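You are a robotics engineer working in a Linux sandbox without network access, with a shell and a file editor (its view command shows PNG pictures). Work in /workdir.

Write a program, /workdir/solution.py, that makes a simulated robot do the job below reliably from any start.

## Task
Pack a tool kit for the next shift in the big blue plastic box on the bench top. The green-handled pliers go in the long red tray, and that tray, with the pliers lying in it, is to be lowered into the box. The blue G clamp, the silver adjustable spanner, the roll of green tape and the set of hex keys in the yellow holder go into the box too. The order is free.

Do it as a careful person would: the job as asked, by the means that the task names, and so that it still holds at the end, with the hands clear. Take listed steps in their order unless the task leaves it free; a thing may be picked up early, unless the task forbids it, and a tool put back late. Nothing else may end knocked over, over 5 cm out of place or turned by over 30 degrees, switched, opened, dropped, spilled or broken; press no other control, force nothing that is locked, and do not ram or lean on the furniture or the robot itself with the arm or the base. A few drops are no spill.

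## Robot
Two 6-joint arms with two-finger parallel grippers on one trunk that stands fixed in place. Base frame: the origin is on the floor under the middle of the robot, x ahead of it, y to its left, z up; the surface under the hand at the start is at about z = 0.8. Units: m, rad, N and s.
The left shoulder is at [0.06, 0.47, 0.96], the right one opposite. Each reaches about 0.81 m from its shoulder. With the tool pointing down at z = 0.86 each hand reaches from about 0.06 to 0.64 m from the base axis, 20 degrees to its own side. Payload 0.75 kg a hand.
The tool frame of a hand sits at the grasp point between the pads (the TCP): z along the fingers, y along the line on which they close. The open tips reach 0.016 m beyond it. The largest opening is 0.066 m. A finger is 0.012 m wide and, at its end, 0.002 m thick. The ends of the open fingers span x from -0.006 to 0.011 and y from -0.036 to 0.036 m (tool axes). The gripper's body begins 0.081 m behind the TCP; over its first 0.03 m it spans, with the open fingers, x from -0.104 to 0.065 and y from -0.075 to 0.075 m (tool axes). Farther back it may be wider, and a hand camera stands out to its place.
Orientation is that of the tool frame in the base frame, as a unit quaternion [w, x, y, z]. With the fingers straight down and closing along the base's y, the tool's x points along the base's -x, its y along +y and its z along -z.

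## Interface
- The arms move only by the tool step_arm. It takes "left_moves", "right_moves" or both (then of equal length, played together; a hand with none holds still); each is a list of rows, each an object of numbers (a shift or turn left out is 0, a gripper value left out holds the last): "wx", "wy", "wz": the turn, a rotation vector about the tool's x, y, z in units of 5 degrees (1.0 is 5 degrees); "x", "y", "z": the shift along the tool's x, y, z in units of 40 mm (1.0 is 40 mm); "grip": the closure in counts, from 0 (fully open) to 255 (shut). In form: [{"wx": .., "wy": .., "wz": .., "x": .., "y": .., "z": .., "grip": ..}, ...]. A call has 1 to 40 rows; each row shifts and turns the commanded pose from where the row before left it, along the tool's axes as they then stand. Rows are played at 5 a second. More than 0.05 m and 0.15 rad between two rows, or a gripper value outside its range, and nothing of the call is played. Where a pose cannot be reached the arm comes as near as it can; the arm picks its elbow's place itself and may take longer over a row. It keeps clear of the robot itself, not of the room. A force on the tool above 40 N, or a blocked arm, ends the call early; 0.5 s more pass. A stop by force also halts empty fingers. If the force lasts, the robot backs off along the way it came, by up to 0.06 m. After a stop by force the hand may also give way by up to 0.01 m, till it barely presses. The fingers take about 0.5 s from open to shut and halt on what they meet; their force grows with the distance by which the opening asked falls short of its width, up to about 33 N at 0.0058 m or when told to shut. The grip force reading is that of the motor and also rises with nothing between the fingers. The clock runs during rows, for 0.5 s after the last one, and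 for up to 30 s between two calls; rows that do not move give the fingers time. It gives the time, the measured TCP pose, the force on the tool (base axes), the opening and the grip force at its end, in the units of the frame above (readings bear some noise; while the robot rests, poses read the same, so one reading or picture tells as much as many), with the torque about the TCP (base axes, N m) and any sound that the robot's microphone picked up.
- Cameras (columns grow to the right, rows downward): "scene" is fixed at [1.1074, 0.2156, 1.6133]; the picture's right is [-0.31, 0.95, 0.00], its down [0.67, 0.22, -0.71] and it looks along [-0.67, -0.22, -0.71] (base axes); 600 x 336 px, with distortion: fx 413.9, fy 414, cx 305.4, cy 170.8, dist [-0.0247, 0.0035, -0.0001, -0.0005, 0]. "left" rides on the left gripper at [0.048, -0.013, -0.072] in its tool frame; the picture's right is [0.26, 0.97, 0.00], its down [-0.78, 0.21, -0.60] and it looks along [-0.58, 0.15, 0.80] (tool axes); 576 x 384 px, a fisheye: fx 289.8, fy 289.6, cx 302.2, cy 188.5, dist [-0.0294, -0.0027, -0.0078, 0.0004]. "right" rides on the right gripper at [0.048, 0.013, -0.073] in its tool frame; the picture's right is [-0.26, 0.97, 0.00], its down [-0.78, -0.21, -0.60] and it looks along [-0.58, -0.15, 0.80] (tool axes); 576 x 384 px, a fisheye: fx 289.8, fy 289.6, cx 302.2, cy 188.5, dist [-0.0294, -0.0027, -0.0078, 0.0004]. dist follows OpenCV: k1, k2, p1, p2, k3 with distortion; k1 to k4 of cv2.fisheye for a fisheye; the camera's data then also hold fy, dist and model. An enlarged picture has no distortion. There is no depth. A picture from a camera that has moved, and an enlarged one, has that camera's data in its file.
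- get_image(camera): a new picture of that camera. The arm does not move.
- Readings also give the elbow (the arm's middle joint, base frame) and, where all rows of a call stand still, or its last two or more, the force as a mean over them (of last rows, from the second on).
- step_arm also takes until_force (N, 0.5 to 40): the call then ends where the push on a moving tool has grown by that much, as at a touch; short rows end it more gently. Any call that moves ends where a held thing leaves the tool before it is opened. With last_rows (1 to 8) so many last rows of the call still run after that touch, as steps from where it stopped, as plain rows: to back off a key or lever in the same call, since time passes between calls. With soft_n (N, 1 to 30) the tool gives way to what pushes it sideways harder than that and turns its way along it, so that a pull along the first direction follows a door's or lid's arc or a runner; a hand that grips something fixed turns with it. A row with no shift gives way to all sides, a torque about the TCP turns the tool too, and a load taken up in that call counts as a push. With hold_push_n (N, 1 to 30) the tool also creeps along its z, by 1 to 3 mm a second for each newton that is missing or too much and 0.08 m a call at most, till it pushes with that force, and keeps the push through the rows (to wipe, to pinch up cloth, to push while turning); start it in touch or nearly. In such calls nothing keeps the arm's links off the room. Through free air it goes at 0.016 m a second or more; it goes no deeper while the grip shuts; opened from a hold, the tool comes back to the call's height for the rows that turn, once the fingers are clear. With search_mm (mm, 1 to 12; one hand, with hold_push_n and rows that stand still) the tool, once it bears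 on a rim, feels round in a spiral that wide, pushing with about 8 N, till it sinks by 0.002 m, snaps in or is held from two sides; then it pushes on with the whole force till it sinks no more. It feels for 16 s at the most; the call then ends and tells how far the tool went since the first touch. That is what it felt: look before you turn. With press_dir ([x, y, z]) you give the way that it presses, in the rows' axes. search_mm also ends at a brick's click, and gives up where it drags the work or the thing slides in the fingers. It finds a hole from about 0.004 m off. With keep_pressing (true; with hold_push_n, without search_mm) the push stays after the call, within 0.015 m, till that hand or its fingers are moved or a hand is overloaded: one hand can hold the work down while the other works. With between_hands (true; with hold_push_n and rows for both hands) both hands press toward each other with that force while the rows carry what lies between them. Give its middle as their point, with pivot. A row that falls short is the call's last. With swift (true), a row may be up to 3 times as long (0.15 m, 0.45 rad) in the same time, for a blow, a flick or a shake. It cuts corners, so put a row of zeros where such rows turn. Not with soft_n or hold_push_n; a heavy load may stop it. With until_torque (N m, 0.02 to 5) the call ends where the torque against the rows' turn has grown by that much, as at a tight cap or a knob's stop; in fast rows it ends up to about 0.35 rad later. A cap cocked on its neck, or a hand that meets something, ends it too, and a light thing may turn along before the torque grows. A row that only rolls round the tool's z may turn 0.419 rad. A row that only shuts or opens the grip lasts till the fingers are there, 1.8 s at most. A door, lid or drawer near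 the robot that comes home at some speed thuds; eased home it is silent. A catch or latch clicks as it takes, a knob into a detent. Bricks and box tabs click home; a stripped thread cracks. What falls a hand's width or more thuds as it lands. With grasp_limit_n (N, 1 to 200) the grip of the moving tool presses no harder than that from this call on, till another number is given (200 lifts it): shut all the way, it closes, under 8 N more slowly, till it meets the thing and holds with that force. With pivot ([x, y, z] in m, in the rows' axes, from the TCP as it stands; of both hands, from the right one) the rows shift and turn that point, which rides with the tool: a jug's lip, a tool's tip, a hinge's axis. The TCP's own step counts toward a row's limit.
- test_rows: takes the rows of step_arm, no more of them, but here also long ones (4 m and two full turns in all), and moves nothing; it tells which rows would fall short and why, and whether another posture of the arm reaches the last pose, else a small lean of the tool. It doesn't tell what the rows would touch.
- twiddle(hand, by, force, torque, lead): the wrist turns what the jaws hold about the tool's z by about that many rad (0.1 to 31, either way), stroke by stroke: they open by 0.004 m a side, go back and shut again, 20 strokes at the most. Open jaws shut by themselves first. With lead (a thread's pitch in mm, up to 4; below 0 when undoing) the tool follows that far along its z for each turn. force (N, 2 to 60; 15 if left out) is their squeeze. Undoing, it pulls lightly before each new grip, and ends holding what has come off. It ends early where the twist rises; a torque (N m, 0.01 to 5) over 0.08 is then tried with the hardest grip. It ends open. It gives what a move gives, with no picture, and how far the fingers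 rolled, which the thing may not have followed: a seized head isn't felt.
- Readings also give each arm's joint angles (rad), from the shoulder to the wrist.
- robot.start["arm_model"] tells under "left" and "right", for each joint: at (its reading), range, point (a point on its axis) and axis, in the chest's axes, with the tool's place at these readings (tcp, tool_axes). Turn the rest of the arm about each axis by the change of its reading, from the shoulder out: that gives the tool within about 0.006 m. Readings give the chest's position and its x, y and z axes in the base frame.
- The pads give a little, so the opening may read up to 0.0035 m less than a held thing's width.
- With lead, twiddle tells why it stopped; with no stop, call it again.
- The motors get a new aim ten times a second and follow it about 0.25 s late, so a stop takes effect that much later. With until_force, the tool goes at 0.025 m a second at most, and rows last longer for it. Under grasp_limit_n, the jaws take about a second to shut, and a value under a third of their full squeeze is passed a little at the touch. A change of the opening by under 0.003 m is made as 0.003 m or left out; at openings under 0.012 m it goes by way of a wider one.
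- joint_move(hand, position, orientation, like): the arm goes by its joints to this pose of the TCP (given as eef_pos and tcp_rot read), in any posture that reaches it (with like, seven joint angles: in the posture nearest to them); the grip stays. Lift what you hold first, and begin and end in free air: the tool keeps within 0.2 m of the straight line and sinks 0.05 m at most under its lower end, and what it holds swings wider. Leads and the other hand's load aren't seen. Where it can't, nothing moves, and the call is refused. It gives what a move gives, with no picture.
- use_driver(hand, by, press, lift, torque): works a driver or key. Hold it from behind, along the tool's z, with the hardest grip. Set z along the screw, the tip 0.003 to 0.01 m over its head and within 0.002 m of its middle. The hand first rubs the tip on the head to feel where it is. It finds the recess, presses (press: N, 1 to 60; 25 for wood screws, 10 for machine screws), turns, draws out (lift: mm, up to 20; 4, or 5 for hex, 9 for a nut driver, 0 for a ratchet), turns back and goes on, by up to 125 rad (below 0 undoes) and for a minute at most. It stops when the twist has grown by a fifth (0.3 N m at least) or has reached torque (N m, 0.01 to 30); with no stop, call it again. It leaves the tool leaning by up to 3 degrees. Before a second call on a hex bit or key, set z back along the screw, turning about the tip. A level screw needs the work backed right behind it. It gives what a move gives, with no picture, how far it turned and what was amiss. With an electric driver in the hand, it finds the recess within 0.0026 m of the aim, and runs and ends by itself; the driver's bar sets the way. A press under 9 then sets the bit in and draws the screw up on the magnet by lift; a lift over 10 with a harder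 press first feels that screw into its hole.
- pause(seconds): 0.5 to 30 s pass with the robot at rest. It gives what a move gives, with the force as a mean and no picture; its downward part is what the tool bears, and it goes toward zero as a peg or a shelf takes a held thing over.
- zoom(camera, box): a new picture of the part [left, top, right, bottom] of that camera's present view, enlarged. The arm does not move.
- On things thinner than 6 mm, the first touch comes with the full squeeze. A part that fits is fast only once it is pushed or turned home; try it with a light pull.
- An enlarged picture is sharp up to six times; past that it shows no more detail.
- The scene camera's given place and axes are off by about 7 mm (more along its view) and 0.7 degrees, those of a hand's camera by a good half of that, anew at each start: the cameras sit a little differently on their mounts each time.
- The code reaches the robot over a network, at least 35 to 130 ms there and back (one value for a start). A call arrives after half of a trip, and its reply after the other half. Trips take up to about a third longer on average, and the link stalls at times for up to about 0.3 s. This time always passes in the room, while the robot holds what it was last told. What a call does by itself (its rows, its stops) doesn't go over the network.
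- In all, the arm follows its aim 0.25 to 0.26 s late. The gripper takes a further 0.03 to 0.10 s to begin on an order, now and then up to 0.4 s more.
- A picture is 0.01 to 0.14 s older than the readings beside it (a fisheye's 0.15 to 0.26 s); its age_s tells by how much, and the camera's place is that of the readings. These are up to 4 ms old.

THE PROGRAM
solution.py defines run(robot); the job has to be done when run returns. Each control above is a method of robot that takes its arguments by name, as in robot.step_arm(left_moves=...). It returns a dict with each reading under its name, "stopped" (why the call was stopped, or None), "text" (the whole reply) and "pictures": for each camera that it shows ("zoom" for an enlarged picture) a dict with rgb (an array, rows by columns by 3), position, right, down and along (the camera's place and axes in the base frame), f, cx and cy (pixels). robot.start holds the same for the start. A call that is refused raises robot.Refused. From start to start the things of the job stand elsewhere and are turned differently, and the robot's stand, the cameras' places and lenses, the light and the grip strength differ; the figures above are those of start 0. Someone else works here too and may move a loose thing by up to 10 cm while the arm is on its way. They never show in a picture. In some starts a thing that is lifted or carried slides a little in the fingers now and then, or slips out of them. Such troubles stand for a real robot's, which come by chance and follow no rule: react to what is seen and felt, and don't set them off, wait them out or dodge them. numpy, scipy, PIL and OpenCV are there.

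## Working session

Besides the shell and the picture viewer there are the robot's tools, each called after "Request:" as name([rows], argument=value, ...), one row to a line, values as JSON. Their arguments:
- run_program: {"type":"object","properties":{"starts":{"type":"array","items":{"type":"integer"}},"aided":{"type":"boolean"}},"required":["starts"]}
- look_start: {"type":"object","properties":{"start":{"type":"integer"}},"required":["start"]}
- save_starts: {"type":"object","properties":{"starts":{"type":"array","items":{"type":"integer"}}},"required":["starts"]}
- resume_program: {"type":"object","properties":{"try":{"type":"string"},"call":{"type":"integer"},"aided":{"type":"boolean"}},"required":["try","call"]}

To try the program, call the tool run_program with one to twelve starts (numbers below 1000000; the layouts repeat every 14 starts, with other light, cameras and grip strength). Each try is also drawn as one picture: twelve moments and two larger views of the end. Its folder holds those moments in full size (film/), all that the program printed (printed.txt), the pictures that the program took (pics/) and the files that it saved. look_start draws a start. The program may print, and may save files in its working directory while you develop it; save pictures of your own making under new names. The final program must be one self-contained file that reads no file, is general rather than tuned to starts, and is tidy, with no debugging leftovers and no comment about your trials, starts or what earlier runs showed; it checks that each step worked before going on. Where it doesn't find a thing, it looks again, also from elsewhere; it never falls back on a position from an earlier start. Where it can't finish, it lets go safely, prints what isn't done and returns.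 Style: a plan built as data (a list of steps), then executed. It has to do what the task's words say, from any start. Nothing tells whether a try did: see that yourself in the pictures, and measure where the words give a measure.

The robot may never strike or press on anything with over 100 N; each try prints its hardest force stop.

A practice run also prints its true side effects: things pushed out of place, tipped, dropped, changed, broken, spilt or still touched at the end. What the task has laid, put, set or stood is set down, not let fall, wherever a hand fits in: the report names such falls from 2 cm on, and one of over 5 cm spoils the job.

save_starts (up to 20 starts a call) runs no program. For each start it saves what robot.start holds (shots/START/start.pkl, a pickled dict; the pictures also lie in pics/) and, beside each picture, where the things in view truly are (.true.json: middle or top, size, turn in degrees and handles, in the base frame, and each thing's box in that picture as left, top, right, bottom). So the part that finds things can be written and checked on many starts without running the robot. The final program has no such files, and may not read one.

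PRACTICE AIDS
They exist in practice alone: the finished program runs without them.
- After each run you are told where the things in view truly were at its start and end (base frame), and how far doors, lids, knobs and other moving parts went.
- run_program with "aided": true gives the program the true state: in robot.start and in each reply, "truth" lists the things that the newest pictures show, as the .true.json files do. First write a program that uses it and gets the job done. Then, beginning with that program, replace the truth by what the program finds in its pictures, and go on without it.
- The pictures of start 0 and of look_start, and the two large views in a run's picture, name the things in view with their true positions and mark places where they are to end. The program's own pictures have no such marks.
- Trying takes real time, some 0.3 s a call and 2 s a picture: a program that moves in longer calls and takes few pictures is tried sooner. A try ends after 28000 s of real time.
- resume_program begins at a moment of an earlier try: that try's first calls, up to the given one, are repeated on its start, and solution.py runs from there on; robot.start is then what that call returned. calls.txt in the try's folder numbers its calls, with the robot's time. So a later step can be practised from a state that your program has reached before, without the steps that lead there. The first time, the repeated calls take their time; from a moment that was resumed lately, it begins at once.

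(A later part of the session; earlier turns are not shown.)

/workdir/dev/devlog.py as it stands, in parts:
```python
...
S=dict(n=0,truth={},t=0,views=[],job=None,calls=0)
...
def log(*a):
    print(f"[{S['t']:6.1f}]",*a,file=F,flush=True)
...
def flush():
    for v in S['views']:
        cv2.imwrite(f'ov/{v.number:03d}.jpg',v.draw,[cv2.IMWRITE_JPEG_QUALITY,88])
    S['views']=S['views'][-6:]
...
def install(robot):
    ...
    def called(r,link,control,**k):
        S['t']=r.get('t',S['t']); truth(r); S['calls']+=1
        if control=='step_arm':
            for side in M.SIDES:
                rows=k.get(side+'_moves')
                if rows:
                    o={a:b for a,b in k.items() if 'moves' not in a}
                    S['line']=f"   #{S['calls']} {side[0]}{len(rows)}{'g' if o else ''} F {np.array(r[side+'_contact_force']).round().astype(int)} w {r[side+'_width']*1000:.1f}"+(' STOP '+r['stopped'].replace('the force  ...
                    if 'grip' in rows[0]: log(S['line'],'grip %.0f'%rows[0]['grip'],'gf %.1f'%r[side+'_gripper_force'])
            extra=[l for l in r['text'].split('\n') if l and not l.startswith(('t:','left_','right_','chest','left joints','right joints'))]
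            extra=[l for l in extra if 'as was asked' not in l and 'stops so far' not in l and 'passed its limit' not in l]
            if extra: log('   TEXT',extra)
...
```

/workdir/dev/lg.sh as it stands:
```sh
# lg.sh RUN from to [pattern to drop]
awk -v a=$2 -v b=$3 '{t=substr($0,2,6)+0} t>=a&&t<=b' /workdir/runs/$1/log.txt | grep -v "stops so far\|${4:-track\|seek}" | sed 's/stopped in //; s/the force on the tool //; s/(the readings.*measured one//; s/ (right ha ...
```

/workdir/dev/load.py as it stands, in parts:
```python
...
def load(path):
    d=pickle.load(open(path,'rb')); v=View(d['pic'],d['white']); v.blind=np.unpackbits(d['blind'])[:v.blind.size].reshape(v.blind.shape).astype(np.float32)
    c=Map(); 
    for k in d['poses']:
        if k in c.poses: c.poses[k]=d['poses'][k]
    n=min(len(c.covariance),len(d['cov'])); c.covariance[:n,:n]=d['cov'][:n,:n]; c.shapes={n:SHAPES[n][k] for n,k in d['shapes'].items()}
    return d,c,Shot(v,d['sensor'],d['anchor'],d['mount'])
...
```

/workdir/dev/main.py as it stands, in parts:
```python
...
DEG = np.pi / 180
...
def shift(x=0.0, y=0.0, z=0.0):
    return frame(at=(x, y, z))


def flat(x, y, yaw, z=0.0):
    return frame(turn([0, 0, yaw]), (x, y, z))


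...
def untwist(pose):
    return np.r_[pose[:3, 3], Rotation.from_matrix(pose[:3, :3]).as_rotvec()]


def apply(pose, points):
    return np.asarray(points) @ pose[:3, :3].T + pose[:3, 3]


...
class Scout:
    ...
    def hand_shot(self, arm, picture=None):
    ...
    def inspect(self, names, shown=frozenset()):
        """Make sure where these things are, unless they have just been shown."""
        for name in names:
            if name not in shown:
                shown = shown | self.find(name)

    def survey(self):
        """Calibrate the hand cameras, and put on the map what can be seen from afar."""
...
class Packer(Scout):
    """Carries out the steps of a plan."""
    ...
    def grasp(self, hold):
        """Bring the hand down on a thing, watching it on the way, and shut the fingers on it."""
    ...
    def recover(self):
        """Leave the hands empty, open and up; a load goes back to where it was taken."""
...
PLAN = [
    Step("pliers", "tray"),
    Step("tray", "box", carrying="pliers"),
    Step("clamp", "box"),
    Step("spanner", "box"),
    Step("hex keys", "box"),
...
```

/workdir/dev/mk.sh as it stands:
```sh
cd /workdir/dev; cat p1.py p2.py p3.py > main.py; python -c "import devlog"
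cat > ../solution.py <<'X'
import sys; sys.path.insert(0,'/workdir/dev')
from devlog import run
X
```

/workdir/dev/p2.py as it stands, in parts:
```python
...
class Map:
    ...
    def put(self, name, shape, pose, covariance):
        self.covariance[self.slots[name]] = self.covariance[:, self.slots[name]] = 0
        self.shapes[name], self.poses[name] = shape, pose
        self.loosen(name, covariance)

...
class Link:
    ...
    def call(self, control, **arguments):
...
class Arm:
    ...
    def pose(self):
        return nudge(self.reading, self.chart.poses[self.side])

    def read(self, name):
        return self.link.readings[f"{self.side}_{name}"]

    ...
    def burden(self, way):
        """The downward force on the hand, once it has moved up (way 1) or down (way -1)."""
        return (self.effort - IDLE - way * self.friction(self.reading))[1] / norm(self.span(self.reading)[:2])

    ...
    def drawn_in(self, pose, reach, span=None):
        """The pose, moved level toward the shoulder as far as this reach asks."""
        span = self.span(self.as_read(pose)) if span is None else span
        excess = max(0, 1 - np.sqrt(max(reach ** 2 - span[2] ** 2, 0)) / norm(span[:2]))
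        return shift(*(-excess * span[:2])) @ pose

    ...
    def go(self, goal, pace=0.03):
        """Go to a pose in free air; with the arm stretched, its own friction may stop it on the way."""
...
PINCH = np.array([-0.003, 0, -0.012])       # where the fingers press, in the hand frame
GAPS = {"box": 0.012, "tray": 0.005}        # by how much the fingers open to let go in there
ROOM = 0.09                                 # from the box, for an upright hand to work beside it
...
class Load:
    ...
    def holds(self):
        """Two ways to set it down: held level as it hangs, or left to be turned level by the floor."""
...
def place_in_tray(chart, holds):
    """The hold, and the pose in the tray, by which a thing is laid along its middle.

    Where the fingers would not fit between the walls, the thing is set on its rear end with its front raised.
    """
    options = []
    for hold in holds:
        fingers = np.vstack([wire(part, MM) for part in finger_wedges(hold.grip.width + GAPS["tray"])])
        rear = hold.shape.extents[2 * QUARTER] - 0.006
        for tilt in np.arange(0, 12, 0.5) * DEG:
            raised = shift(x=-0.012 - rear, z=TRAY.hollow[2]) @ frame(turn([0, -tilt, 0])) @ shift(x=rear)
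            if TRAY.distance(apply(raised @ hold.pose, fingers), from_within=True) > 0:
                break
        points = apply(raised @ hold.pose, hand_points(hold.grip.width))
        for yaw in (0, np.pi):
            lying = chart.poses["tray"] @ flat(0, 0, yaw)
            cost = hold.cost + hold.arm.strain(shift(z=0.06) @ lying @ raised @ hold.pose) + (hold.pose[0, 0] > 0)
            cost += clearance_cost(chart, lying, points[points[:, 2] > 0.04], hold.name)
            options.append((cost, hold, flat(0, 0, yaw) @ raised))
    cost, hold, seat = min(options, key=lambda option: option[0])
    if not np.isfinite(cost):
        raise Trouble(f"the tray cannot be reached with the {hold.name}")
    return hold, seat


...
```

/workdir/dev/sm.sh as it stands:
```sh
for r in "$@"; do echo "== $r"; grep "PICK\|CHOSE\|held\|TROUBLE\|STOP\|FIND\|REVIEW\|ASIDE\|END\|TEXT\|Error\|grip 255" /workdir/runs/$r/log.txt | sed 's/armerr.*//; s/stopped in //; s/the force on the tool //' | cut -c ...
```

View /workdir/dev/t.png

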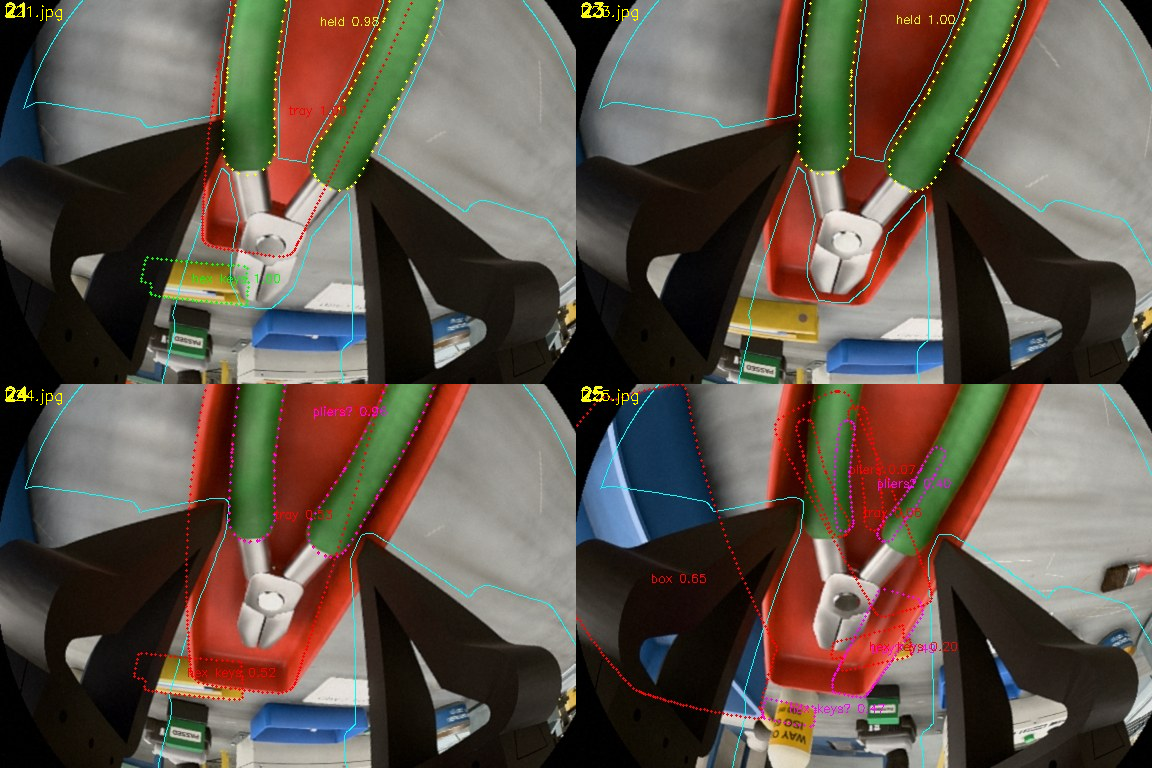

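```bash
cd /workdir/dev && sh sm.sh 013_start7 | grep -v "FIND\|CHOSE" | sed 's/world.*|/w/; s/(the readings.*//; s/; the commanded.*//' | cut -c1-125 | head -120
```

```text
== 013_start7
[  44.5] PICK pliers left cost 0.68 hand (5.0 0.0 19.1 | 0.0 10.0 yaw 180.0) 
[  78.6]    #35 l2 F [1 2 6] w 47.2 grip 255 gf 30.1
[  82.0]   v16 held 0.94/0.82 in hand (9.4 0.2 -15.9 | -2.2 8.5 yaw -179.5) w -2.5 -1.4 yaw -38.1)
[  94.0]   v18 held 0.91/0.82 in hand (9.4 -0.1 -15.5 | -2.1 7.9 yaw -179.5) w -0.4 -10.7 yaw 178.8)
[ 104.2]   v19 held 0.93/0.83 in hand (8.9 -0.2 -15.4 | -0.9 7.5 yaw -179.6) w 1.2 -10.6 yaw 178.2)
[ 111.1]   v20 held 0.94/0.83 in hand (9.0 -0.1 -15.5 | -1.2 7.4 yaw -179.5) w -0.6 -10.7 yaw 178.6)
[ 119.3]   v21 held 0.93/0.83 in hand (8.5 -0.2 -14.4 | -1.2 6.9 yaw -179.6) w 0.2 -10.2 yaw 178.3)
[ 141.6] TROUBLE the pliers did not stay in the tray
[ 203.6]    TEXT ['the left upper arm leant on something, up to 39 N', 'hardest press of base, trunk or arm so far: 39 N']
[ 203.6]    #87 l8 F [ 1  2 -6] w 51.5 STOP row 8 (left hand): passed its limit at 45 N 
[ 203.6] TROUBLE the left arm was stopped: row 8 (left hand): passed its limit at 45 N 
[ 209.4]    TEXT ['the left upper arm leant on something, up to 9 N', 'hardest press of base, trunk or arm so far: 39 N']
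[ 210.6]    TEXT ['the left upper arm leant on something, up to 29 N', 'hardest press of base, trunk or arm so far: 39 N']
[ 210.6]    #89 l4 F [-2  2  0] w 51.9 STOP row 3 (left hand): passed its limit at 40 N 
[ 210.6] TROUBLE the left arm was stopped: row 3 (left hand): passed its limit at 40 N 
[ 211.8]    TEXT ['the left upper arm leant on something, up to 6 N', 'hardest press of base, trunk or arm so far: 39 N']
[ 214.0]    TEXT ['hardest press of base, trunk or arm so far: 39 N']
[ 216.4]    TEXT ['hardest press of base, trunk or arm so far: 39 N']
[ 217.5] PICK clamp right cost 0.20 hand (14.9 39.0 20.7 | 0.0 -18.0 yaw 180.0) 
[ 224.2]    TEXT ['hardest press of base, trunk or arm so far: 39 N']
[ 226.2]    TEXT ['hardest press of base, trunk or arm so far: 39 N']
[ 231.7]    TEXT ['hardest press of base, trunk or arm so far: 39 N']
[ 233.2]    TEXT ['hardest press of base, trunk or arm so far: 39 N']
[ 234.6]    TEXT ['hardest press of base, trunk or arm so far: 39 N']
[ 236.1]    TEXT ['hardest press of base, trunk or arm so far: 39 N']
[ 237.3]    TEXT ['hardest press of base, trunk or arm so far: 39 N']
[ 238.7]    TEXT ['hardest press of base, trunk or arm so far: 39 N']
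[ 240.0]    TEXT ['hardest press of base, trunk or arm so far: 39 N']
[ 241.4]    TEXT ['hardest press of base, trunk or arm so far: 39 N']
[ 242.8]    TEXT ['hardest press of base, trunk or arm so far: 39 N']
[ 244.3]    TEXT ['hardest press of base, trunk or arm so far: 39 N']
[ 245.7]    TEXT ['hardest press of base, trunk or arm so far: 39 N']
[ 246.9]    TEXT ['hardest press of base, trunk or arm so far: 39 N']
[ 249.9]    TEXT ['hardest press of base, trunk or arm so far: 39 N']
[ 251.1]    TEXT ['hardest press of base, trunk or arm so far: 39 N']
[ 252.6]    TEXT ['hardest press of base, trunk or arm so far: 39 N']
[ 254.0]    TEXT ['hardest press of base, trunk or arm so far: 39 N']
[ 255.2]    #118 r2 F [-7 -7  0] w 21.5 grip 255 gf 29.6
[ 255.2]    TEXT ['hardest press of base, trunk or arm so far: 39 N']
[ 257.5]    TEXT ['hardest press of base, trunk or arm so far: 39 N']
[ 258.6]   v34 held 0.97/0.26 in hand (8.9 39.8 -22.2 | -5.0 -20.0 yaw 177.9) w -5.7 -2.3 yaw -159.6)
[ 264.7]    TEXT ['hardest press of base, trunk or arm so far: 39 N']
[ 269.1]    TEXT ['hardest press of base, trunk or arm so far: 39 N']
[ 271.7]   v36 held 0.68/0.26 in hand (11.0 39.6 -18.4 | -13.8 -21.3 yaw 175.7) w -9.0 -1.1 yaw -90.7)
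[ 274.6]    TEXT ['hardest press of base, trunk or arm so far: 39 N']
[ 276.1]    TEXT ['hardest press of base, trunk or arm so far: 39 N']
[ 277.7]    TEXT ['hardest press of base, trunk or arm so far: 39 N']
[ 279.1]    TEXT ['hardest press of base, trunk or arm so far: 39 N', 'row 4 (right hand): the held thing left the tool
[ 279.1] TROUBLE the clamp slipped out of the fingers
[ 281.0]    TEXT ['hardest press of base, trunk or arm so far: 39 N']
[ 282.4]    TEXT ['hardest press of base, trunk or arm so far: 39 N']
[ 286.5]    TEXT ['hardest press of base, trunk or arm so far: 39 N']
[ 289.7]    TEXT ['hardest press of base, trunk or arm so far: 39 N']
[ 290.9] PICK clamp left cost 1.24 hand (9.0 39.0 20.5 | 0.0 -38.0 yaw 0.0) 
[ 301.3]    TEXT ['hardest press of base, trunk or arm so far: 39 N']
[ 303.9]    TEXT ['hardest press of base, trunk or arm so far: 39 N']
[ 308.2]    TEXT ['hardest press of base, trunk or arm so far: 39 N']
[ 309.7]    TEXT ['hardest press of base, trunk or arm so far: 39 N']
[ 311.1]    TEXT ['hardest press of base, trunk or arm so far: 39 N']
[ 312.6]    TEXT ['hardest press of base, trunk or arm so far: 39 N']
[ 314.0]    TEXT ['hardest press of base, trunk or arm so far: 39 N']
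[ 315.4]    TEXT ['hardest press of base, trunk or arm so far: 39 N']
[ 318.4]    TEXT ['hardest press of base, trunk or arm so far: 39 N']
[ 319.8]    TEXT ['hardest press of base, trunk or arm so far: 39 N']
[ 321.3]    TEXT ['hardest press of base, trunk or arm so far: 39 N']
[ 322.5]    #153 l2 F [ 8 -5  6] w 21.5 grip 255 gf 29.7
[ 322.5]    TEXT ['hardest press of base, trunk or arm so far: 39 N']
[ 324.8]    TEXT ['hardest press of base, trunk or arm so far: 39 N', 'row 6 (left hand): the held thing left the tool
[ 324.8] TROUBLE the clamp slipped out of the fingers
[ 327.4]    TEXT ['hardest press of base, trunk or arm so far: 39 N']
[ 328.9]    TEXT ['hardest press of base, trunk or arm so far: 39 N']
[ 331.9]    TEXT ['hardest press of base, trunk or arm so far: 39 N']
[ 333.1] PICK clamp left cost 2.86 hand (9.3 42.3 25.0 | -13.6 -38.4 yaw -5.5) 
[ 342.7]    TEXT ['hardest press of base, trunk or arm so far: 39 N']
[ 346.2]    TEXT ['hardest press of base, trunk or arm so far: 39 N']
[ 350.7]    TEXT ['hardest press of base, trunk or arm so far: 39 N']
[ 352.3]    TEXT ['hardest press of base, trunk or arm so far: 39 N']
[ 353.8]    TEXT ['hardest press of base, trunk or arm so far: 39 N']
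[ 355.2]    TEXT ['hardest press of base, trunk or arm so far: 39 N']
[ 356.6]    TEXT ['hardest press of base, trunk or arm so far: 39 N']
[ 358.1]    TEXT ['hardest press of base, trunk or arm so far: 39 N']
[ 359.6]    TEXT ['hardest press of base, trunk or arm so far: 39 N']
[ 362.5]    TEXT ['hardest press of base, trunk or arm so far: 39 N']
[ 364.0]    TEXT ['hardest press of base, trunk or arm so far: 39 N']
[ 365.4]    TEXT ['hardest press of base, trunk or arm so far: 39 N']
[ 366.7]    #177 l2 F [-12   9   3] w 21.1 grip 255 gf 29.9
[ 366.7]    TEXT ['hardest press of base, trunk or arm so far: 39 N']
[ 368.9]    TEXT ['hardest press of base, trunk or arm so far: 39 N']
[ 370.0]   v45 held 0.70/0.40 in hand (-25.4 -34.7 -27.0 | 15.7 44.7 yaw -4.2) w 4.9 5.3 yaw -105.1)
[ 378.2]    TEXT ['hardest press of base, trunk or arm so far: 39 N']
[ 383.4]    TEXT ['hardest press of base, trunk or arm so far: 39 N']
[ 385.9]   v47 held 0.73/0.32 in hand (-30.9 -31.4 -28.8 | 18.5 36.6 yaw -10.3) w 10.3 -4.4 yaw -17.7)
[ 387.7]    TEXT ['hardest press of base, trunk or arm so far: 39 N']
[ 389.1]    TEXT ['hardest press of base, trunk or arm so far: 39 N']
[ 390.8]    TEXT ['hardest press of base, trunk or arm so far: 39 N']
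[ 392.4]    TEXT ['hardest press of base, trunk or arm so far: 39 N']
[ 393.9]    TEXT ['hardest press of base, trunk or arm so far: 39 N']
[ 395.5]    TEXT ['hardest press of base, trunk or arm so far: 39 N']
[ 396.9]    TEXT ['hardest press of base, trunk or arm so far: 39 N']
[ 398.6]    TEXT ['hardest press of base, trunk or arm so far: 39 N', 'row 4 (left hand): the held thing left the tool
[ 398.6] TROUBLE the clamp slipped out of the fingers
[ 401.1]    TEXT ['hardest press of base, trunk or arm so far: 39 N']
[ 402.5]    TEXT ['hardest press of base, trunk or arm so far: 39 N']
[ 406.6]    TEXT ['hardest press of base, trunk or arm so far: 39 N']
[ 409.2]    TEXT ['hardest press of base, trunk or arm so far: 39 N']
[ 410.3] PICK spanner right cost 0.39 hand (15.6 1.0 15.9 | 0.0 -25.0 yaw 0.0) 
[ 418.8]    TEXT ['hardest press of base, trunk or arm so far: 39 N']
[ 421.1]    TEXT ['hardest press of base, trunk or arm so far: 39 N']
[ 425.2]    TEXT ['hardest press of base, trunk or arm so far: 39 N']
[ 426.6]    TEXT ['hardest press of base, trunk or arm so far: 39 N']
[ 428.1]    TEXT ['hardest press of base, trunk or arm so far: 39 N']
[ 429.5]    TEXT ['hardest press of base, trunk or arm so far: 39 N']
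[ 430.9]    TEXT ['hardest press of base, trunk or arm so far: 39 N']
[ 432.4]    TEXT ['hardest press of base, trunk or arm so far: 39 N']
[ 433.8]    TEXT ['hardest press of base, trunk or arm so far: 39 N']
[ 435.3]    TEXT ['hardest press of base, trunk or arm so far: 39 N']
[ 436.4] TROUBLE the spanner is no longer where it was
[ 440.8]    TEXT ['hardest press of base, trunk or arm so far: 39 N']
[ 442.1]    TEXT ['hardest press of base, trunk or arm so far: 39 N']
```

```bash
cd /workdir/dev && sed -i "s/and 'passed its limit' not in l\]/and 'passed its limit' not in l and 'hardest press' not in l]/" devlog.py && cat > sm.sh <<'X'
# sm.sh RUN [from to]
awk -v a=${2:-0} -v b=${3:-99999} '{t=substr($0,2,6)+0} t>=a&&t<=b' /workdir/runs/$1/log.txt | sed "s/'hardest press[^']*',\? \?//" | grep -v "TEXT \[\]" | grep "PICK\|held\|TROUBLE\|STOP\|REVIEW\|ASIDE\|END\|TEXT\|Error\|grip 255" | sed 's/armerr.*//; s/stopped in //; s/the force on the tool //; s/world.*|/w/; s/(the readings.*//; s/; the commanded.*//; s/  */ /g' | cut -c1-125
X
sed -i 's/"stops so far/"hardest press.*N.\\]$\\|stops so far/' lg.sh; cat lg.sh; sh lg.sh 013_start7 119 216 "seek\|track" | cut -c1-150
```

```text
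# lg.sh RUN from to [pattern to drop]
awk -v a=$2 -v b=$3 '{t=substr($0,2,6)+0} t>=a&&t<=b' /workdir/runs/$1/log.txt | grep -v "hardest press.*N.\]$\|stops so far\|${4:-track\|seek}" | sed 's/stopped in //; s/the force on the tool //; s/(the readings.*measured one//; s/ (right hand)//; s/ (left hand)//' | cut -c1-175
[ 119.3]   v21 held 0.93/0.83 in hand (8.5 -0.2 -14.4 | -1.2 6.9 yaw -179.6) world (384.3 327.4 816.8 | 0.2 -10.2 yaw 178.3)
[ 126.2]    #65 l2 F [-4  1  0] w 48.0 grip 53 gf 0.0
[ 128.5]    #66 l8 F [ -1   0 -12] w 48.0 -> (380.4 328.3 872.9 | -1.4 17.2 yaw -1.9) miss [-2.3 -0.1 -6.2] 1.1 L420 b15.6/2.7
[ 129.6]   v22 adopt pliers (381.9 315.6 839.2 | 0.3 -7.9 yaw 158.8) err [ -0.4 -14.4   5.2] yaw -19.2
[ 135.8]    #69 l10 F [ -1   1 -12] w 48.0 -> (378.7 327.9 978.0 | -0.9 18.0 yaw -1.7) miss [-0.9  0.  -1.8] 0.2 L457 b15.3/2.4
[ 141.6]    #70 l2 F [ 2  0 -9] w 48.8 grip 0 gf 0.1
[ 141.6] TROUBLE the pliers did not stay in the tray
[ 142.7]    #71 l2 F [ 3  0 -8] w 48.8 grip 0 gf 0.1
[ 142.7] FIND tray cpu 62
[ 144.7]    #72 l7 F [15 -4  1] w 48.8 -> (318.7 352.9 993.0 | 0.0 0.0 yaw -24.4) miss [-2.  -0.7 -0.4] 0.2 L369 b16.5/1.9
[ 145.8]   v23 adopt hex keys (649.0 304.8 800.0 | 0.0 0.0 yaw 158.5) err [ 55.  -65.2   0. ] yaw 25.5
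[ 162.6]    #75 l7 F [-9  6 -6] w 49.5 -> (314.2 317.7 993.0 | 0.0 0.0 yaw 10.0) miss [ 0.8  2.1 -1.9] 0.4 L376 b2.1/-12.3
[ 180.4]    #78 l13 F [-10   1  -5] w 50.3 -> (342.2 379.5 993.0 | 0.0 0.0 yaw -58.7) miss [-0.2  0.6 -1.3] 0.2 L378 b2.3/-12.1
[ 197.3]    #81 l11 F [  1   0 -12] w 50.7 -> (279.9 400.1 1070.0 | 0.0 0.0 yaw 0.0) miss [-0.6  0.7 -1. ] 0.4 L387 b16.8/0.9
[ 199.9]   v29 adopt tray (234.2 504.7 800.0 | 0.0 -0.0 yaw 5.8) err [ -44.8  100.7 -215. ] yaw 4.8
[ 203.6]    #87 l8 F [ 1  2 -6] w 51.5 STOP row 8: passed its limit at 45 N  -> (175.4 493.0 993.0 | 0.0 0.0 yaw 11.2) miss [ 22.9 -12.   14.5] 4.6 L2
[ 203.6] TROUBLE the left arm was stopped: row 8: passed its limit at 45 N 
[ 209.4]    #88 l2 F [ 0  3 -3] w 51.5 grip 0 gf 0.1
[ 209.4] FIND tray cpu 105
[ 210.6]    #89 l4 F [-2  2  0] w 51.9 STOP row 3: passed its limit at 40 N  -> (175.4 493.0 993.0 | 0.0 0.0 yaw 11.2) miss [15.4 -5.2  7.8] 3.2 L277 
[ 210.6] TROUBLE the left arm was stopped: row 3: passed its limit at 40 N 
[ 211.8]    #90 l2 F [-1 -2 -2] w 65.9 grip 0 gf 0.1
[ 211.8] FIND clamp cpu 105
[ 214.0]    #91 l7 F [-9  3 -9] w 65.9 -> (279.9 400.1 1070.0 | 0.0 0.0 yaw 0.0) miss [ 1.9  0.2 -3.8] 0.3 L390 b0.2/-15.6
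```

View /workdir/runs/013_start7/film.png

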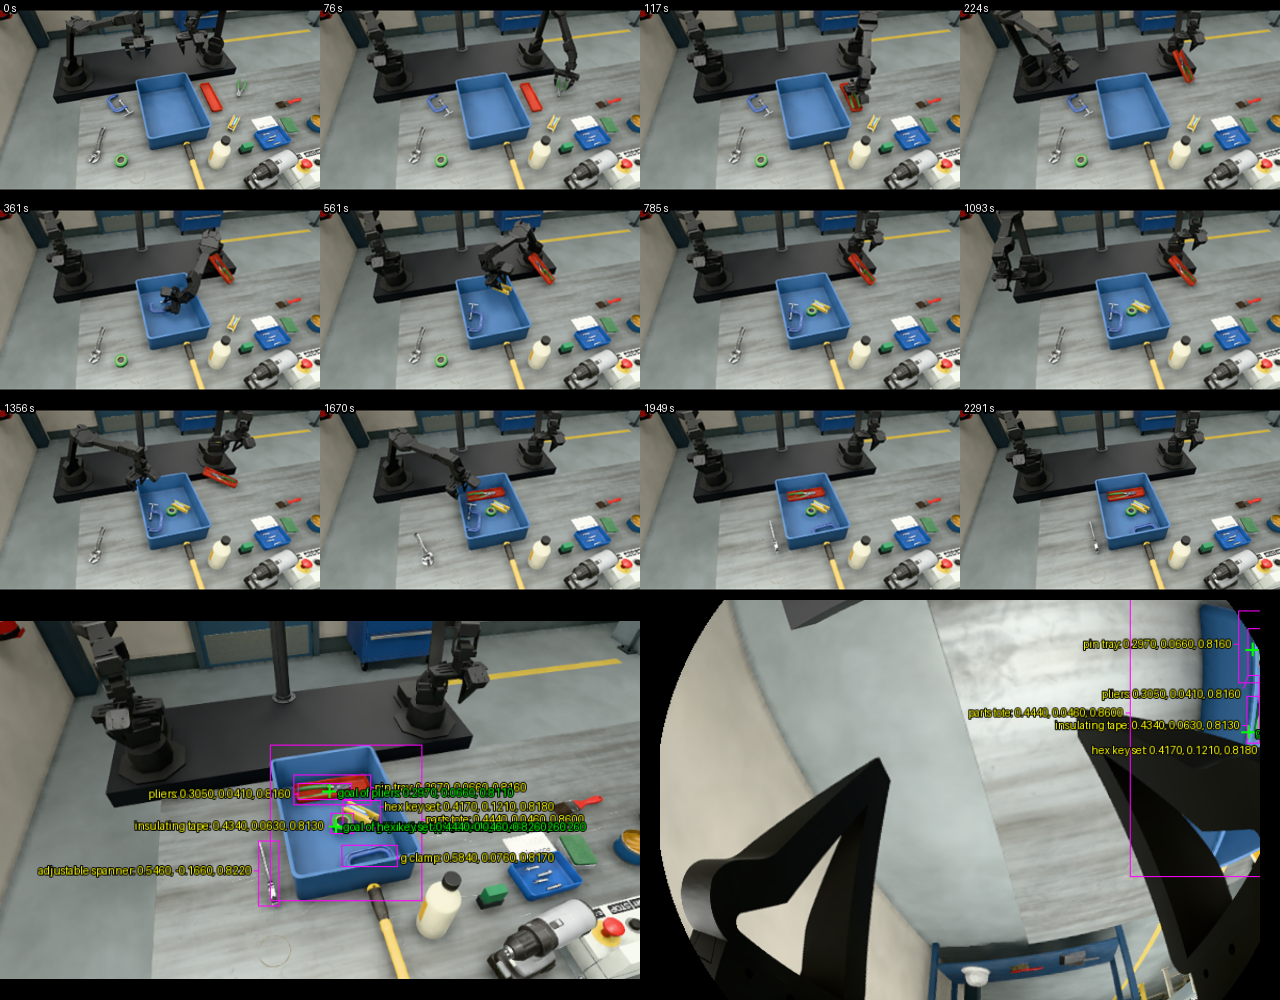

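```bash
cd /workdir/dev && sh sm.sh 013_start7 410 2300 | grep -v "left the tool" | head -100
```

```text
[ 410.3] PICK spanner right cost 0.39 hand (15.6 1.0 15.9 | 0.0 -25.0 yaw 0.0) 
[ 436.4] TROUBLE the spanner is no longer where it was
[ 445.4] PICK spanner right cost 0.39 hand (15.6 1.0 15.9 | 0.0 -25.0 yaw 0.0) 
[ 468.7] TROUBLE the spanner is no longer where it was
[ 477.5] PICK spanner right cost 0.39 hand (15.6 1.0 15.9 | 0.0 -25.0 yaw 0.0) 
[ 503.8] TROUBLE the spanner is no longer where it was
[ 517.6] PICK hex keys left cost 2.39 hand (1.7 6.0 35.9 | 28.0 -26.1 yaw -173.2) 
[ 545.6] #276 l2 F [-3 1 9] w 42.1 grip 255 gf 30.1
[ 548.9] v64 held 0.70/0.61 in hand (-19.7 -3.1 -36.3 | 10.0 -27.3 yaw 179.8) w -17.1 0.9 yaw 146.8)
[ 563.0] v66 held 0.92/0.51 in hand (-23.7 -2.5 -32.2 | 8.4 -22.4 yaw 179.0) w -2.0 5.8 yaw -136.4)
[ 576.5] v67 held 0.92/0.52 in hand (-23.6 -2.5 -31.4 | 7.1 -22.7 yaw 179.3) w -1.3 -0.1 yaw -134.2)
[ 581.1] v68 held 0.92/0.51 in hand (-23.2 -2.5 -31.8 | 7.2 -21.5 yaw 179.3) w 0.5 1.9 yaw -135.5)
[ 600.4] PICK tape right cost 0.95 hand (-15.3 -18.9 22.8 | 0.0 -32.0 yaw -30.0) 
[ 630.8] #326 r2 F [-18 -10 1] w 14.4 grip 255 gf 29.7
[ 634.4] v74 held 0.98/0.43 in hand (-12.0 22.4 -20.5 | 13.6 28.4 yaw 28.0) w -1.7 -0.1 yaw -1.6)
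[ 650.0] v76 held 0.76/0.45 in hand (-10.5 21.8 -21.1 | 10.7 25.1 yaw 28.5) w -4.3 -2.6 yaw 90.5)
[ 662.7] v77 held 0.70/0.45 in hand (-9.3 22.3 -20.8 | 10.3 20.8 yaw 29.2) w -5.1 -7.6 yaw 91.1)
[ 670.2] v78 held 0.88/0.32 in hand (-4.6 25.6 -17.7 | 18.8 32.7 yaw 24.1) w 5.7 2.4 yaw 86.1)
[ 680.1] REVIEW
[1003.1] TROUBLE the pliers cannot be found
[1134.2] TROUBLE the tray cannot be found
[1242.2] TROUBLE the tray cannot be found
[1294.3] PICK tray left cost 3.33 hand (-6.0 32.7 24.9 | -7.9 -10.0 yaw -0.7) 
[1303.2] TROUBLE the tray is no longer where it was
[1314.1] PICK clamp left cost 4.15 hand (10.7 43.9 27.6 | -21.4 -32.9 yaw -7.0) 
[1342.3] TROUBLE the clamp is no longer where it was
[1357.4] PICK clamp left cost 4.22 hand (10.7 43.9 27.6 | -21.4 -32.9 yaw -7.0) 
[1391.3] #653 l2 F [-15 14 8] w 0.0 grip 255 gf 23.4
[1393.4] TROUBLE the fingers missed the clamp
[1408.7] PICK clamp left cost 3.17 hand (12.1 43.9 28.1 | -22.4 -25.7 yaw -5.4) 
[1442.5] #680 l2 F [ 4 -2 5] w 0.0 grip 255 gf 23.0
[1444.1] TROUBLE the fingers missed the clamp
[1456.6] PICK spanner right cost 2.39 hand (15.7 -0.7 19.2 | 7.5 -25.1 yaw 1.8) 
[1482.4] #705 r2 F [-2 -1 9] w 25.0 grip 255 gf 29.7
[1484.0] TROUBLE the spanner slipped out of the fingers
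[1491.7] PICK spanner right cost 2.39 hand (15.7 -0.7 19.2 | 7.5 -25.1 yaw 1.8) 
[1520.2] #730 r2 F [-5 -3 10] w 25.0 grip 255 gf 30.1
[1521.8] TROUBLE the spanner slipped out of the fingers
[1529.2] PICK spanner right cost 2.39 hand (15.7 -0.7 19.2 | 7.5 -25.1 yaw 1.8) 
[1559.2] #756 r2 F [3 1 5] w 0.0 grip 255 gf 23.2
[1561.0] TROUBLE the fingers missed the spanner
[1565.3] REVIEW
[1573.2] PICK tray left cost 3.07 hand (-4.7 32.7 24.9 | -7.9 -10.0 yaw -0.7) 
[1613.5] #794 l2 F [-3 -3 1] w 2.0 grip 255 gf 29.9
[1616.9] v200 held 1.00/0.17 in hand (0.7 -30.0 -30.1 | 3.6 10.9 yaw -0.3) w -3.4 1.3 yaw 51.7)
[1628.9] v202 held 1.00/0.17 in hand (0.8 -30.2 -29.9 | 3.3 10.8 yaw -0.4) w -4.3 2.5 yaw -90.0)
[1639.4] v203 held 1.00/0.17 in hand (0.9 -30.1 -29.9 | 3.3 10.9 yaw -0.2) w -4.2 1.3 yaw -90.2)
[1646.5] v204 held 1.00/0.16 in hand (0.5 -30.1 -29.9 | 3.1 12.1 yaw -0.4) w -4.2 2.4 yaw -90.6)
[1671.0] PICK clamp left cost 8.99 hand (-34.3 11.0 23.2 | -6.8 -38.1 yaw -92.8) 
[1707.1] #849 l2 F [-6 6 5] w 21.8 grip 255 gf 30.3
[1711.0] v211 held 0.52/0.45 in hand (-2.9 37.0 -24.1 | 31.0 -8.0 yaw 87.1) w -6.2 -0.5 yaw -20.2)
[1713.3] #853 l14 F [-10 9 -1] w 21.8 STOP row 2 (left hand): passed its limit at 40 N 
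[1714.8] #854 l25 F [ 7 -6 -1] w 21.5 STOP row 5 (left hand): passed its limit at 40 N 
[1716.5] #855 l35 F [-8 8 2] w 21.5 STOP row 6 (left hand): passed its limit at 40 N 
[1719.7] TROUBLE the clamp slipped out of the fingers
[1734.2] PICK clamp left cost 7.08 hand (-34.3 11.0 23.2 | -6.8 -38.1 yaw -92.8) 
[1772.3] #885 l2 F [ 21 -18 -1] w 22.2 grip 255 gf 29.8
[1775.6] v216 held 0.35/0.45 in hand (-5.6 37.6 -21.1 | 37.9 -8.4 yaw 92.8) w -0.2 -0.2 yaw -18.9)
[1788.0] v218 held 0.23/0.50 in hand (-5.6 37.6 -21.1 | 37.9 -8.4 yaw 92.8) w 0.3 1.0 yaw 90.4)
[1800.3] v219 held 0.68/0.76 in hand (-10.7 36.0 -37.0 | 34.7 10.2 yaw 94.1) w -4.6 17.6 yaw 83.9)
[1808.0] TROUBLE the clamp slipped out of the fingers
[1816.7] PICK clamp left cost 2.16 hand (12.9 43.9 28.0 | 23.7 -10.3 yaw -177.9) 
[1841.1] #928 l2 F [ 0 -1 6] w 0.0 grip 255 gf 23.3
[1842.8] TROUBLE the fingers missed the clamp
[1855.3] PICK spanner right cost 0.64 hand (14.2 1.0 15.8 | 0.0 -32.0 yaw 0.0) 
[1885.3] #956 r2 F [ 7 -1 7] w 27.7 grip 255 gf 30.4
[1888.7] v228 held 0.70/0.51 in hand (-22.9 0.9 -17.4 | -0.5 25.5 yaw 0.6) w -0.5 -5.3 yaw 19.5)
[1896.8] TROUBLE the spanner slipped out of the fingers
[2049.9] TROUBLE the spanner cannot be reached
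[2283.3] TROUBLE the spanner cannot be found
[2283.3] REVIEW
[2290.9] END cpu 743 calls 1090 views 275
```

```bash
cd /workdir/dev && python - <<'E'
def sub(f,a,b,n=1):
    s=open(f).read(); assert s.count(a)>=1,(f,a); assert n!=1 or s.count(a)==1,(f,a,s.count(a)); open(f,'w').write(s.replace(a,b))
sub('p2.py','GAPS = {"box": 0.012, "tray": 0.005}','GAPS = {"box": 0.012, "tray": 0.004}')
sub('p2.py','from_within=True) > 0:','from_within=True) > 0.002:')
sub('p2.py','np.arange(0, 12, 0.5) * DEG','np.arange(0, 14, 0.5) * DEG')
E
sh mk.sh; cat > exp2.py <<'E'
import devlog, main as M, numpy as np, traceback
from main import *
def run(robot):
    devlog.install(robot)
    p=Packer(robot,PLAN); p.survey()
    for name in ['clamp','tape','clamp','spanner','clamp','spanner']:
        out=[]
        try:
            p.inspect([name]); h=[h for h in p.holds(name) if abs(h.pose[2,2])>0.9 and abs(h.pose[2,1])<0.01][0]; arm=h.arm
            p.grasp(h)
            def note(tag):
                p.hand_shot(arm); s=untwist(inv(arm.load.hold.pose)@arm.load.pose); d=apply(arm.load.pose,PINCH)-apply(arm.load.hold.pose,PINCH)
                t=devlog.S['truth'][name]
                out.append('%s%.0f/%.0f(%.0f,%.0f)T%d,%.0f w%.1f'%(tag,np.degrees(s[4]),np.degrees(s[3]),d[0]*1000,d[2]*1000,t['tilt'],(t['centre'][2]-arm.pose[2,3])*1000,arm.read('width')*1000))
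            P=arm.pose; Q=shift(z=.04)@P
            note('g'); arm.go(Q,0.008); note('u'); out.append('W%.1f'%arm.burden(1))
            for k in range(3): p.link.call('pause',seconds=8); note('p')
            for k in range(3): arm.go(Q@flat(-.03,0,.3),0.004); arm.go(Q,0.004); note('m')
            R=arm.drawn_in(shift(z=.1)@Q,.55)
            for k in range(2): arm.go(R,0.015); note('U'); arm.go(Q,0.015); note('D')
            print(name,*out)
            p.put(arm,arm.load.origin)
        except Trouble as e:
            print(name,*out,str(e)[:30]); p.recover()
    devlog.flush()
E
cat > ../solution.py <<'X'
import sys; sys.path.insert(0,'/workdir/dev')
from exp2 import run
X
```

```text
(no output)
```

Request:
run_program(starts=[7,0], aided=true)

```text
start 7: the program ran to its end; ended at 721 s after 377 calls; force stops 0; side effects: none; picture: runs/014_start7/film.png
truly, at the start (base frame, m): pliers middle [0.338, 0.546, 0.808], turned -38.0 degrees; pin tray middle [0.375, 0.329, 0.812], turned -2.0 degrees; parts tote middle [0.444, 0.05, 0.86], turned -90.0 degrees; g clamp middle [0.315, -0.223, 0.813], turned -159.0 degrees; adjustable spanner middle [0.548, -0.347, 0.808], turned -16.0 degrees; insulating tape middle [0.665, -0.242, 0.809], turned -80.0 degrees; hex key set middle [0.594, 0.37, 0.814], turned -47.0 degrees
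truly, at the end (base frame, m): pliers middle [0.338, 0.546, 0.808], turned -38.0 degrees; pin tray middle [0.375, 0.329, 0.812], turned -2.0 degrees; parts tote middle [0.444, 0.05, 0.86], turned -90.0 degrees; g clamp middle [0.322, -0.293, 0.813], turned -164.0 degrees; adjustable spanner middle [0.526, -0.341, 0.808], turned -13.0 degrees; insulating tape middle [0.664, -0.241, 0.809], turned -79.0 degrees; hex key set middle [0.594, 0.37, 0.814], turned -47.0 degrees
clamp the clamp is no longer where i
tape g-1/-0(0,-1)T0,-15 w13.7 u-1/0(0,-1)T1,-14 w13.7 W0.8 p-0/0(0,-1)T2,-15 w13.7 p-0/1(-0,-1)T2,-14 w13.7 p-0/1(0,-1)T2,-15 w13.7 m-0/1(0,-1)T1,-15 w13.7 m-0/0(0,-1)T1,-14 w13.7 m-0/0(0,-1)T1,-15 w13.7 U0/1(0,-1)T1,-15 w13.7 D0/0(0,-1)T0,-15 w13.7 U0/1(-0,-1)T1,-15 w13.7 D0/1(0,-1)T1,-15 w13.7
clamp g-3/-2(1,2)T0,-6 w21.5 u-4/-4(2,2)T0,-5 w21.5 W5.2 p-4/-5(3,2)T0,-5 w21.5 p-4/-5(3,2)T1,-6 w21.5 p-4/-4(3,2)T1,-5 w21.5 m-4/-5(3,2)T0,-6 w21.5 m-4/-4(2,2)T1,-6 w21.5 m-4/-4(2,2)T1,-6 w21.5 U-4/-4(2,3)T1,-6 w21.5 D-4/-4(2,2)T1,-6 w21.5 U-4/-4(2,3)T1,-5 w21.5 D-5/-4(2,2)T2,-6 w21.5
spanner g-9/1(-8,4)T0,-11 w25.0 u-34/1(-6,9)T2,-12 w25.0 W3.1 p-31/2(-9,13)T3,-13 w25.0 p-30/2(-12,16)T3,-13 w25.0 p-29/2(-15,18)T3,-13 w25.0 m-30/3(-20,18)T0,-12 w25.0 m-30/3(-23,19)T0,-11 w25.0 m-30/3(-24,20)T1,-12 w25.0 U-31/4(-25,20)T1,-12 w25.0 D-30/4(-26,21)T1,-12 w25.0 U-31/4(-30,20)T1,-12 w25.0 D-31/4(-29,21)T1,-12 w25.0
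clamp g-4/-3(2,1)T1,-4 w21.5 u-4/-4(2,2)T0,-3 w21.5 W4.8 p-4/-3(2,2)T1,-3 w21.5 p-4/-3(2,2)T1,-4 w21.5 p-4/-3(2,2)T1,-4 w21.5 m-5/-3(2,2)T1,-4 w21.5 m-5/-3(2,2)T1,-4 w21.5 m-5/-3(2,2)T1,-5 w21.5 U-4/-3(2,2)T1,-4 w21.5 D-5/-3(2,2)T2,-4 w21.5 U-4/-3(2,2)T2,-4 w21.5 D-5/-3(2,2)T1,-4 w21.5
spanner g-1/0(-5,1)T0,-11 w25.0 u1/1(-7,3)T2,-12 w25.0 W3.4 p1/1(-7,4)T2,-12 w25.0 p-32/3(-6,11)T3,-12 w25.0 p-30/3(-10,15)T3,-12 w25.0 m-30/4(-14,18)T0,-12 w25.0 m-30/5(-19,19)T0,-11 w25.0 m-30/5(-21,20)T1,-12 w25.0 U-30/5(-23,20)T1,-12 w25.0 D-28/5(-25,21)T4,-15 w23.8 U-27/6(-26,22)T5,-14 w23.8 D-27/6(-27,23)T4,-15 w23.8

start 0: the program ran to its end; ended at 473 s after 254 calls; force stops 0; side effects: none; picture: runs/014_start0/film.png
truly, at the start (base frame, m): pliers middle [0.38, 0.388, 0.808], turned 123.0 degrees; pin tray middle [0.538, 0.212, 0.812], turned -174.0 degrees; parts tote middle [0.44, -0.05, 0.86], turned -90.0 degrees; g clamp middle [0.415, -0.331, 0.813], turned 5.0 degrees; adjustable spanner middle [0.464, -0.45, 0.808], turned -170.0 degrees; insulating tape middle [0.66, -0.322, 0.809], turned 139.0 degrees; hex key set middle [0.601, 0.332, 0.814], turned -39.0 degrees
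truly, at the end (base frame, m): pliers middle [0.38, 0.388, 0.808], turned 123.0 degrees; pin tray middle [0.538, 0.212, 0.812], turned -174.0 degrees; parts tote middle [0.44, -0.05, 0.86], turned -90.0 degrees; g clamp middle [0.414, -0.33, 0.813], turned 5.0 degrees; adjustable spanner middle [0.525, -0.451, 0.808], turned -167.0 degrees; insulating tape middle [0.66, -0.322, 0.809], turned 140.0 degrees; hex key set middle [0.601, 0.332, 0.814], turned -39.0 degrees
clamp g0/2(1,1)T0,-7 w21.5 u1/2(1,1)T1,-6 w21.5 W6.0 p1/2(1,1)T0,-6 w21.5 p1/2(1,1)T0,-6 w21.5 p1/2(1,1)T1,-7 w21.5 m1/2(1,1)T0,-6 w21.5 m1/2(1,1)T0,-7 w21.5 m1/2(1,1)T0,-6 w21.5 U1/2(1,1)T0,-7 w21.5 D1/2(1,1)T0,-6 w21.5 U1/2(1,1)T0,-7 w21.5 D1/2(1,1)T0,-6 w21.5
tape g0/1(1,-1)T1,-12 w13.3 u0/2(1,-1)T2,-11 w13.3 W1.2 p0/2(1,-1)T2,-11 w13.3 p1/2(1,-1)T2,-11 w13.3 p1/2(1,-1)T3,-12 w13.3 m1/2(1,-1)T2,-12 w13.3 m1/1(1,-1)T2,-12 w13.3 m1/2(1,-1)T2,-11 w13.3 U1/2(1,-1)T2,-11 w13.3 D1/2(1,-1)T2,-12 w13.3 U1/2(0,-1)T2,-12 w13.3 D1/2(1,-1)T2,-11 w13.3
clamp there is no room for the hand 
spanner the spanner is no longer where
clamp there is no room for the hand 
spanner g-1/1(2,1)T0,-11 w24.4 u-6/1(2,1)T1,-11 w24.4 W3.4 p-6/1(2,1)T1,-11 w24.4 p-7/1(2,1)T1,-11 w24.4 p-7/2(2,2)T1,-11 w24.4 m-11/1(3,5)T1,-12 w24.4 m-14/0(4,8)T1,-12 w24.4 m-14/-0(5,8)T2,-12 w24.4 U-14/-0(5,8)T2,-12 w24.4 D-14/-1(5,7)T2,-12 w24.4 U-13/-1(4,6)T2,-12 w24.4 D-13/-2(4,6)T2,-13 w24.4
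```

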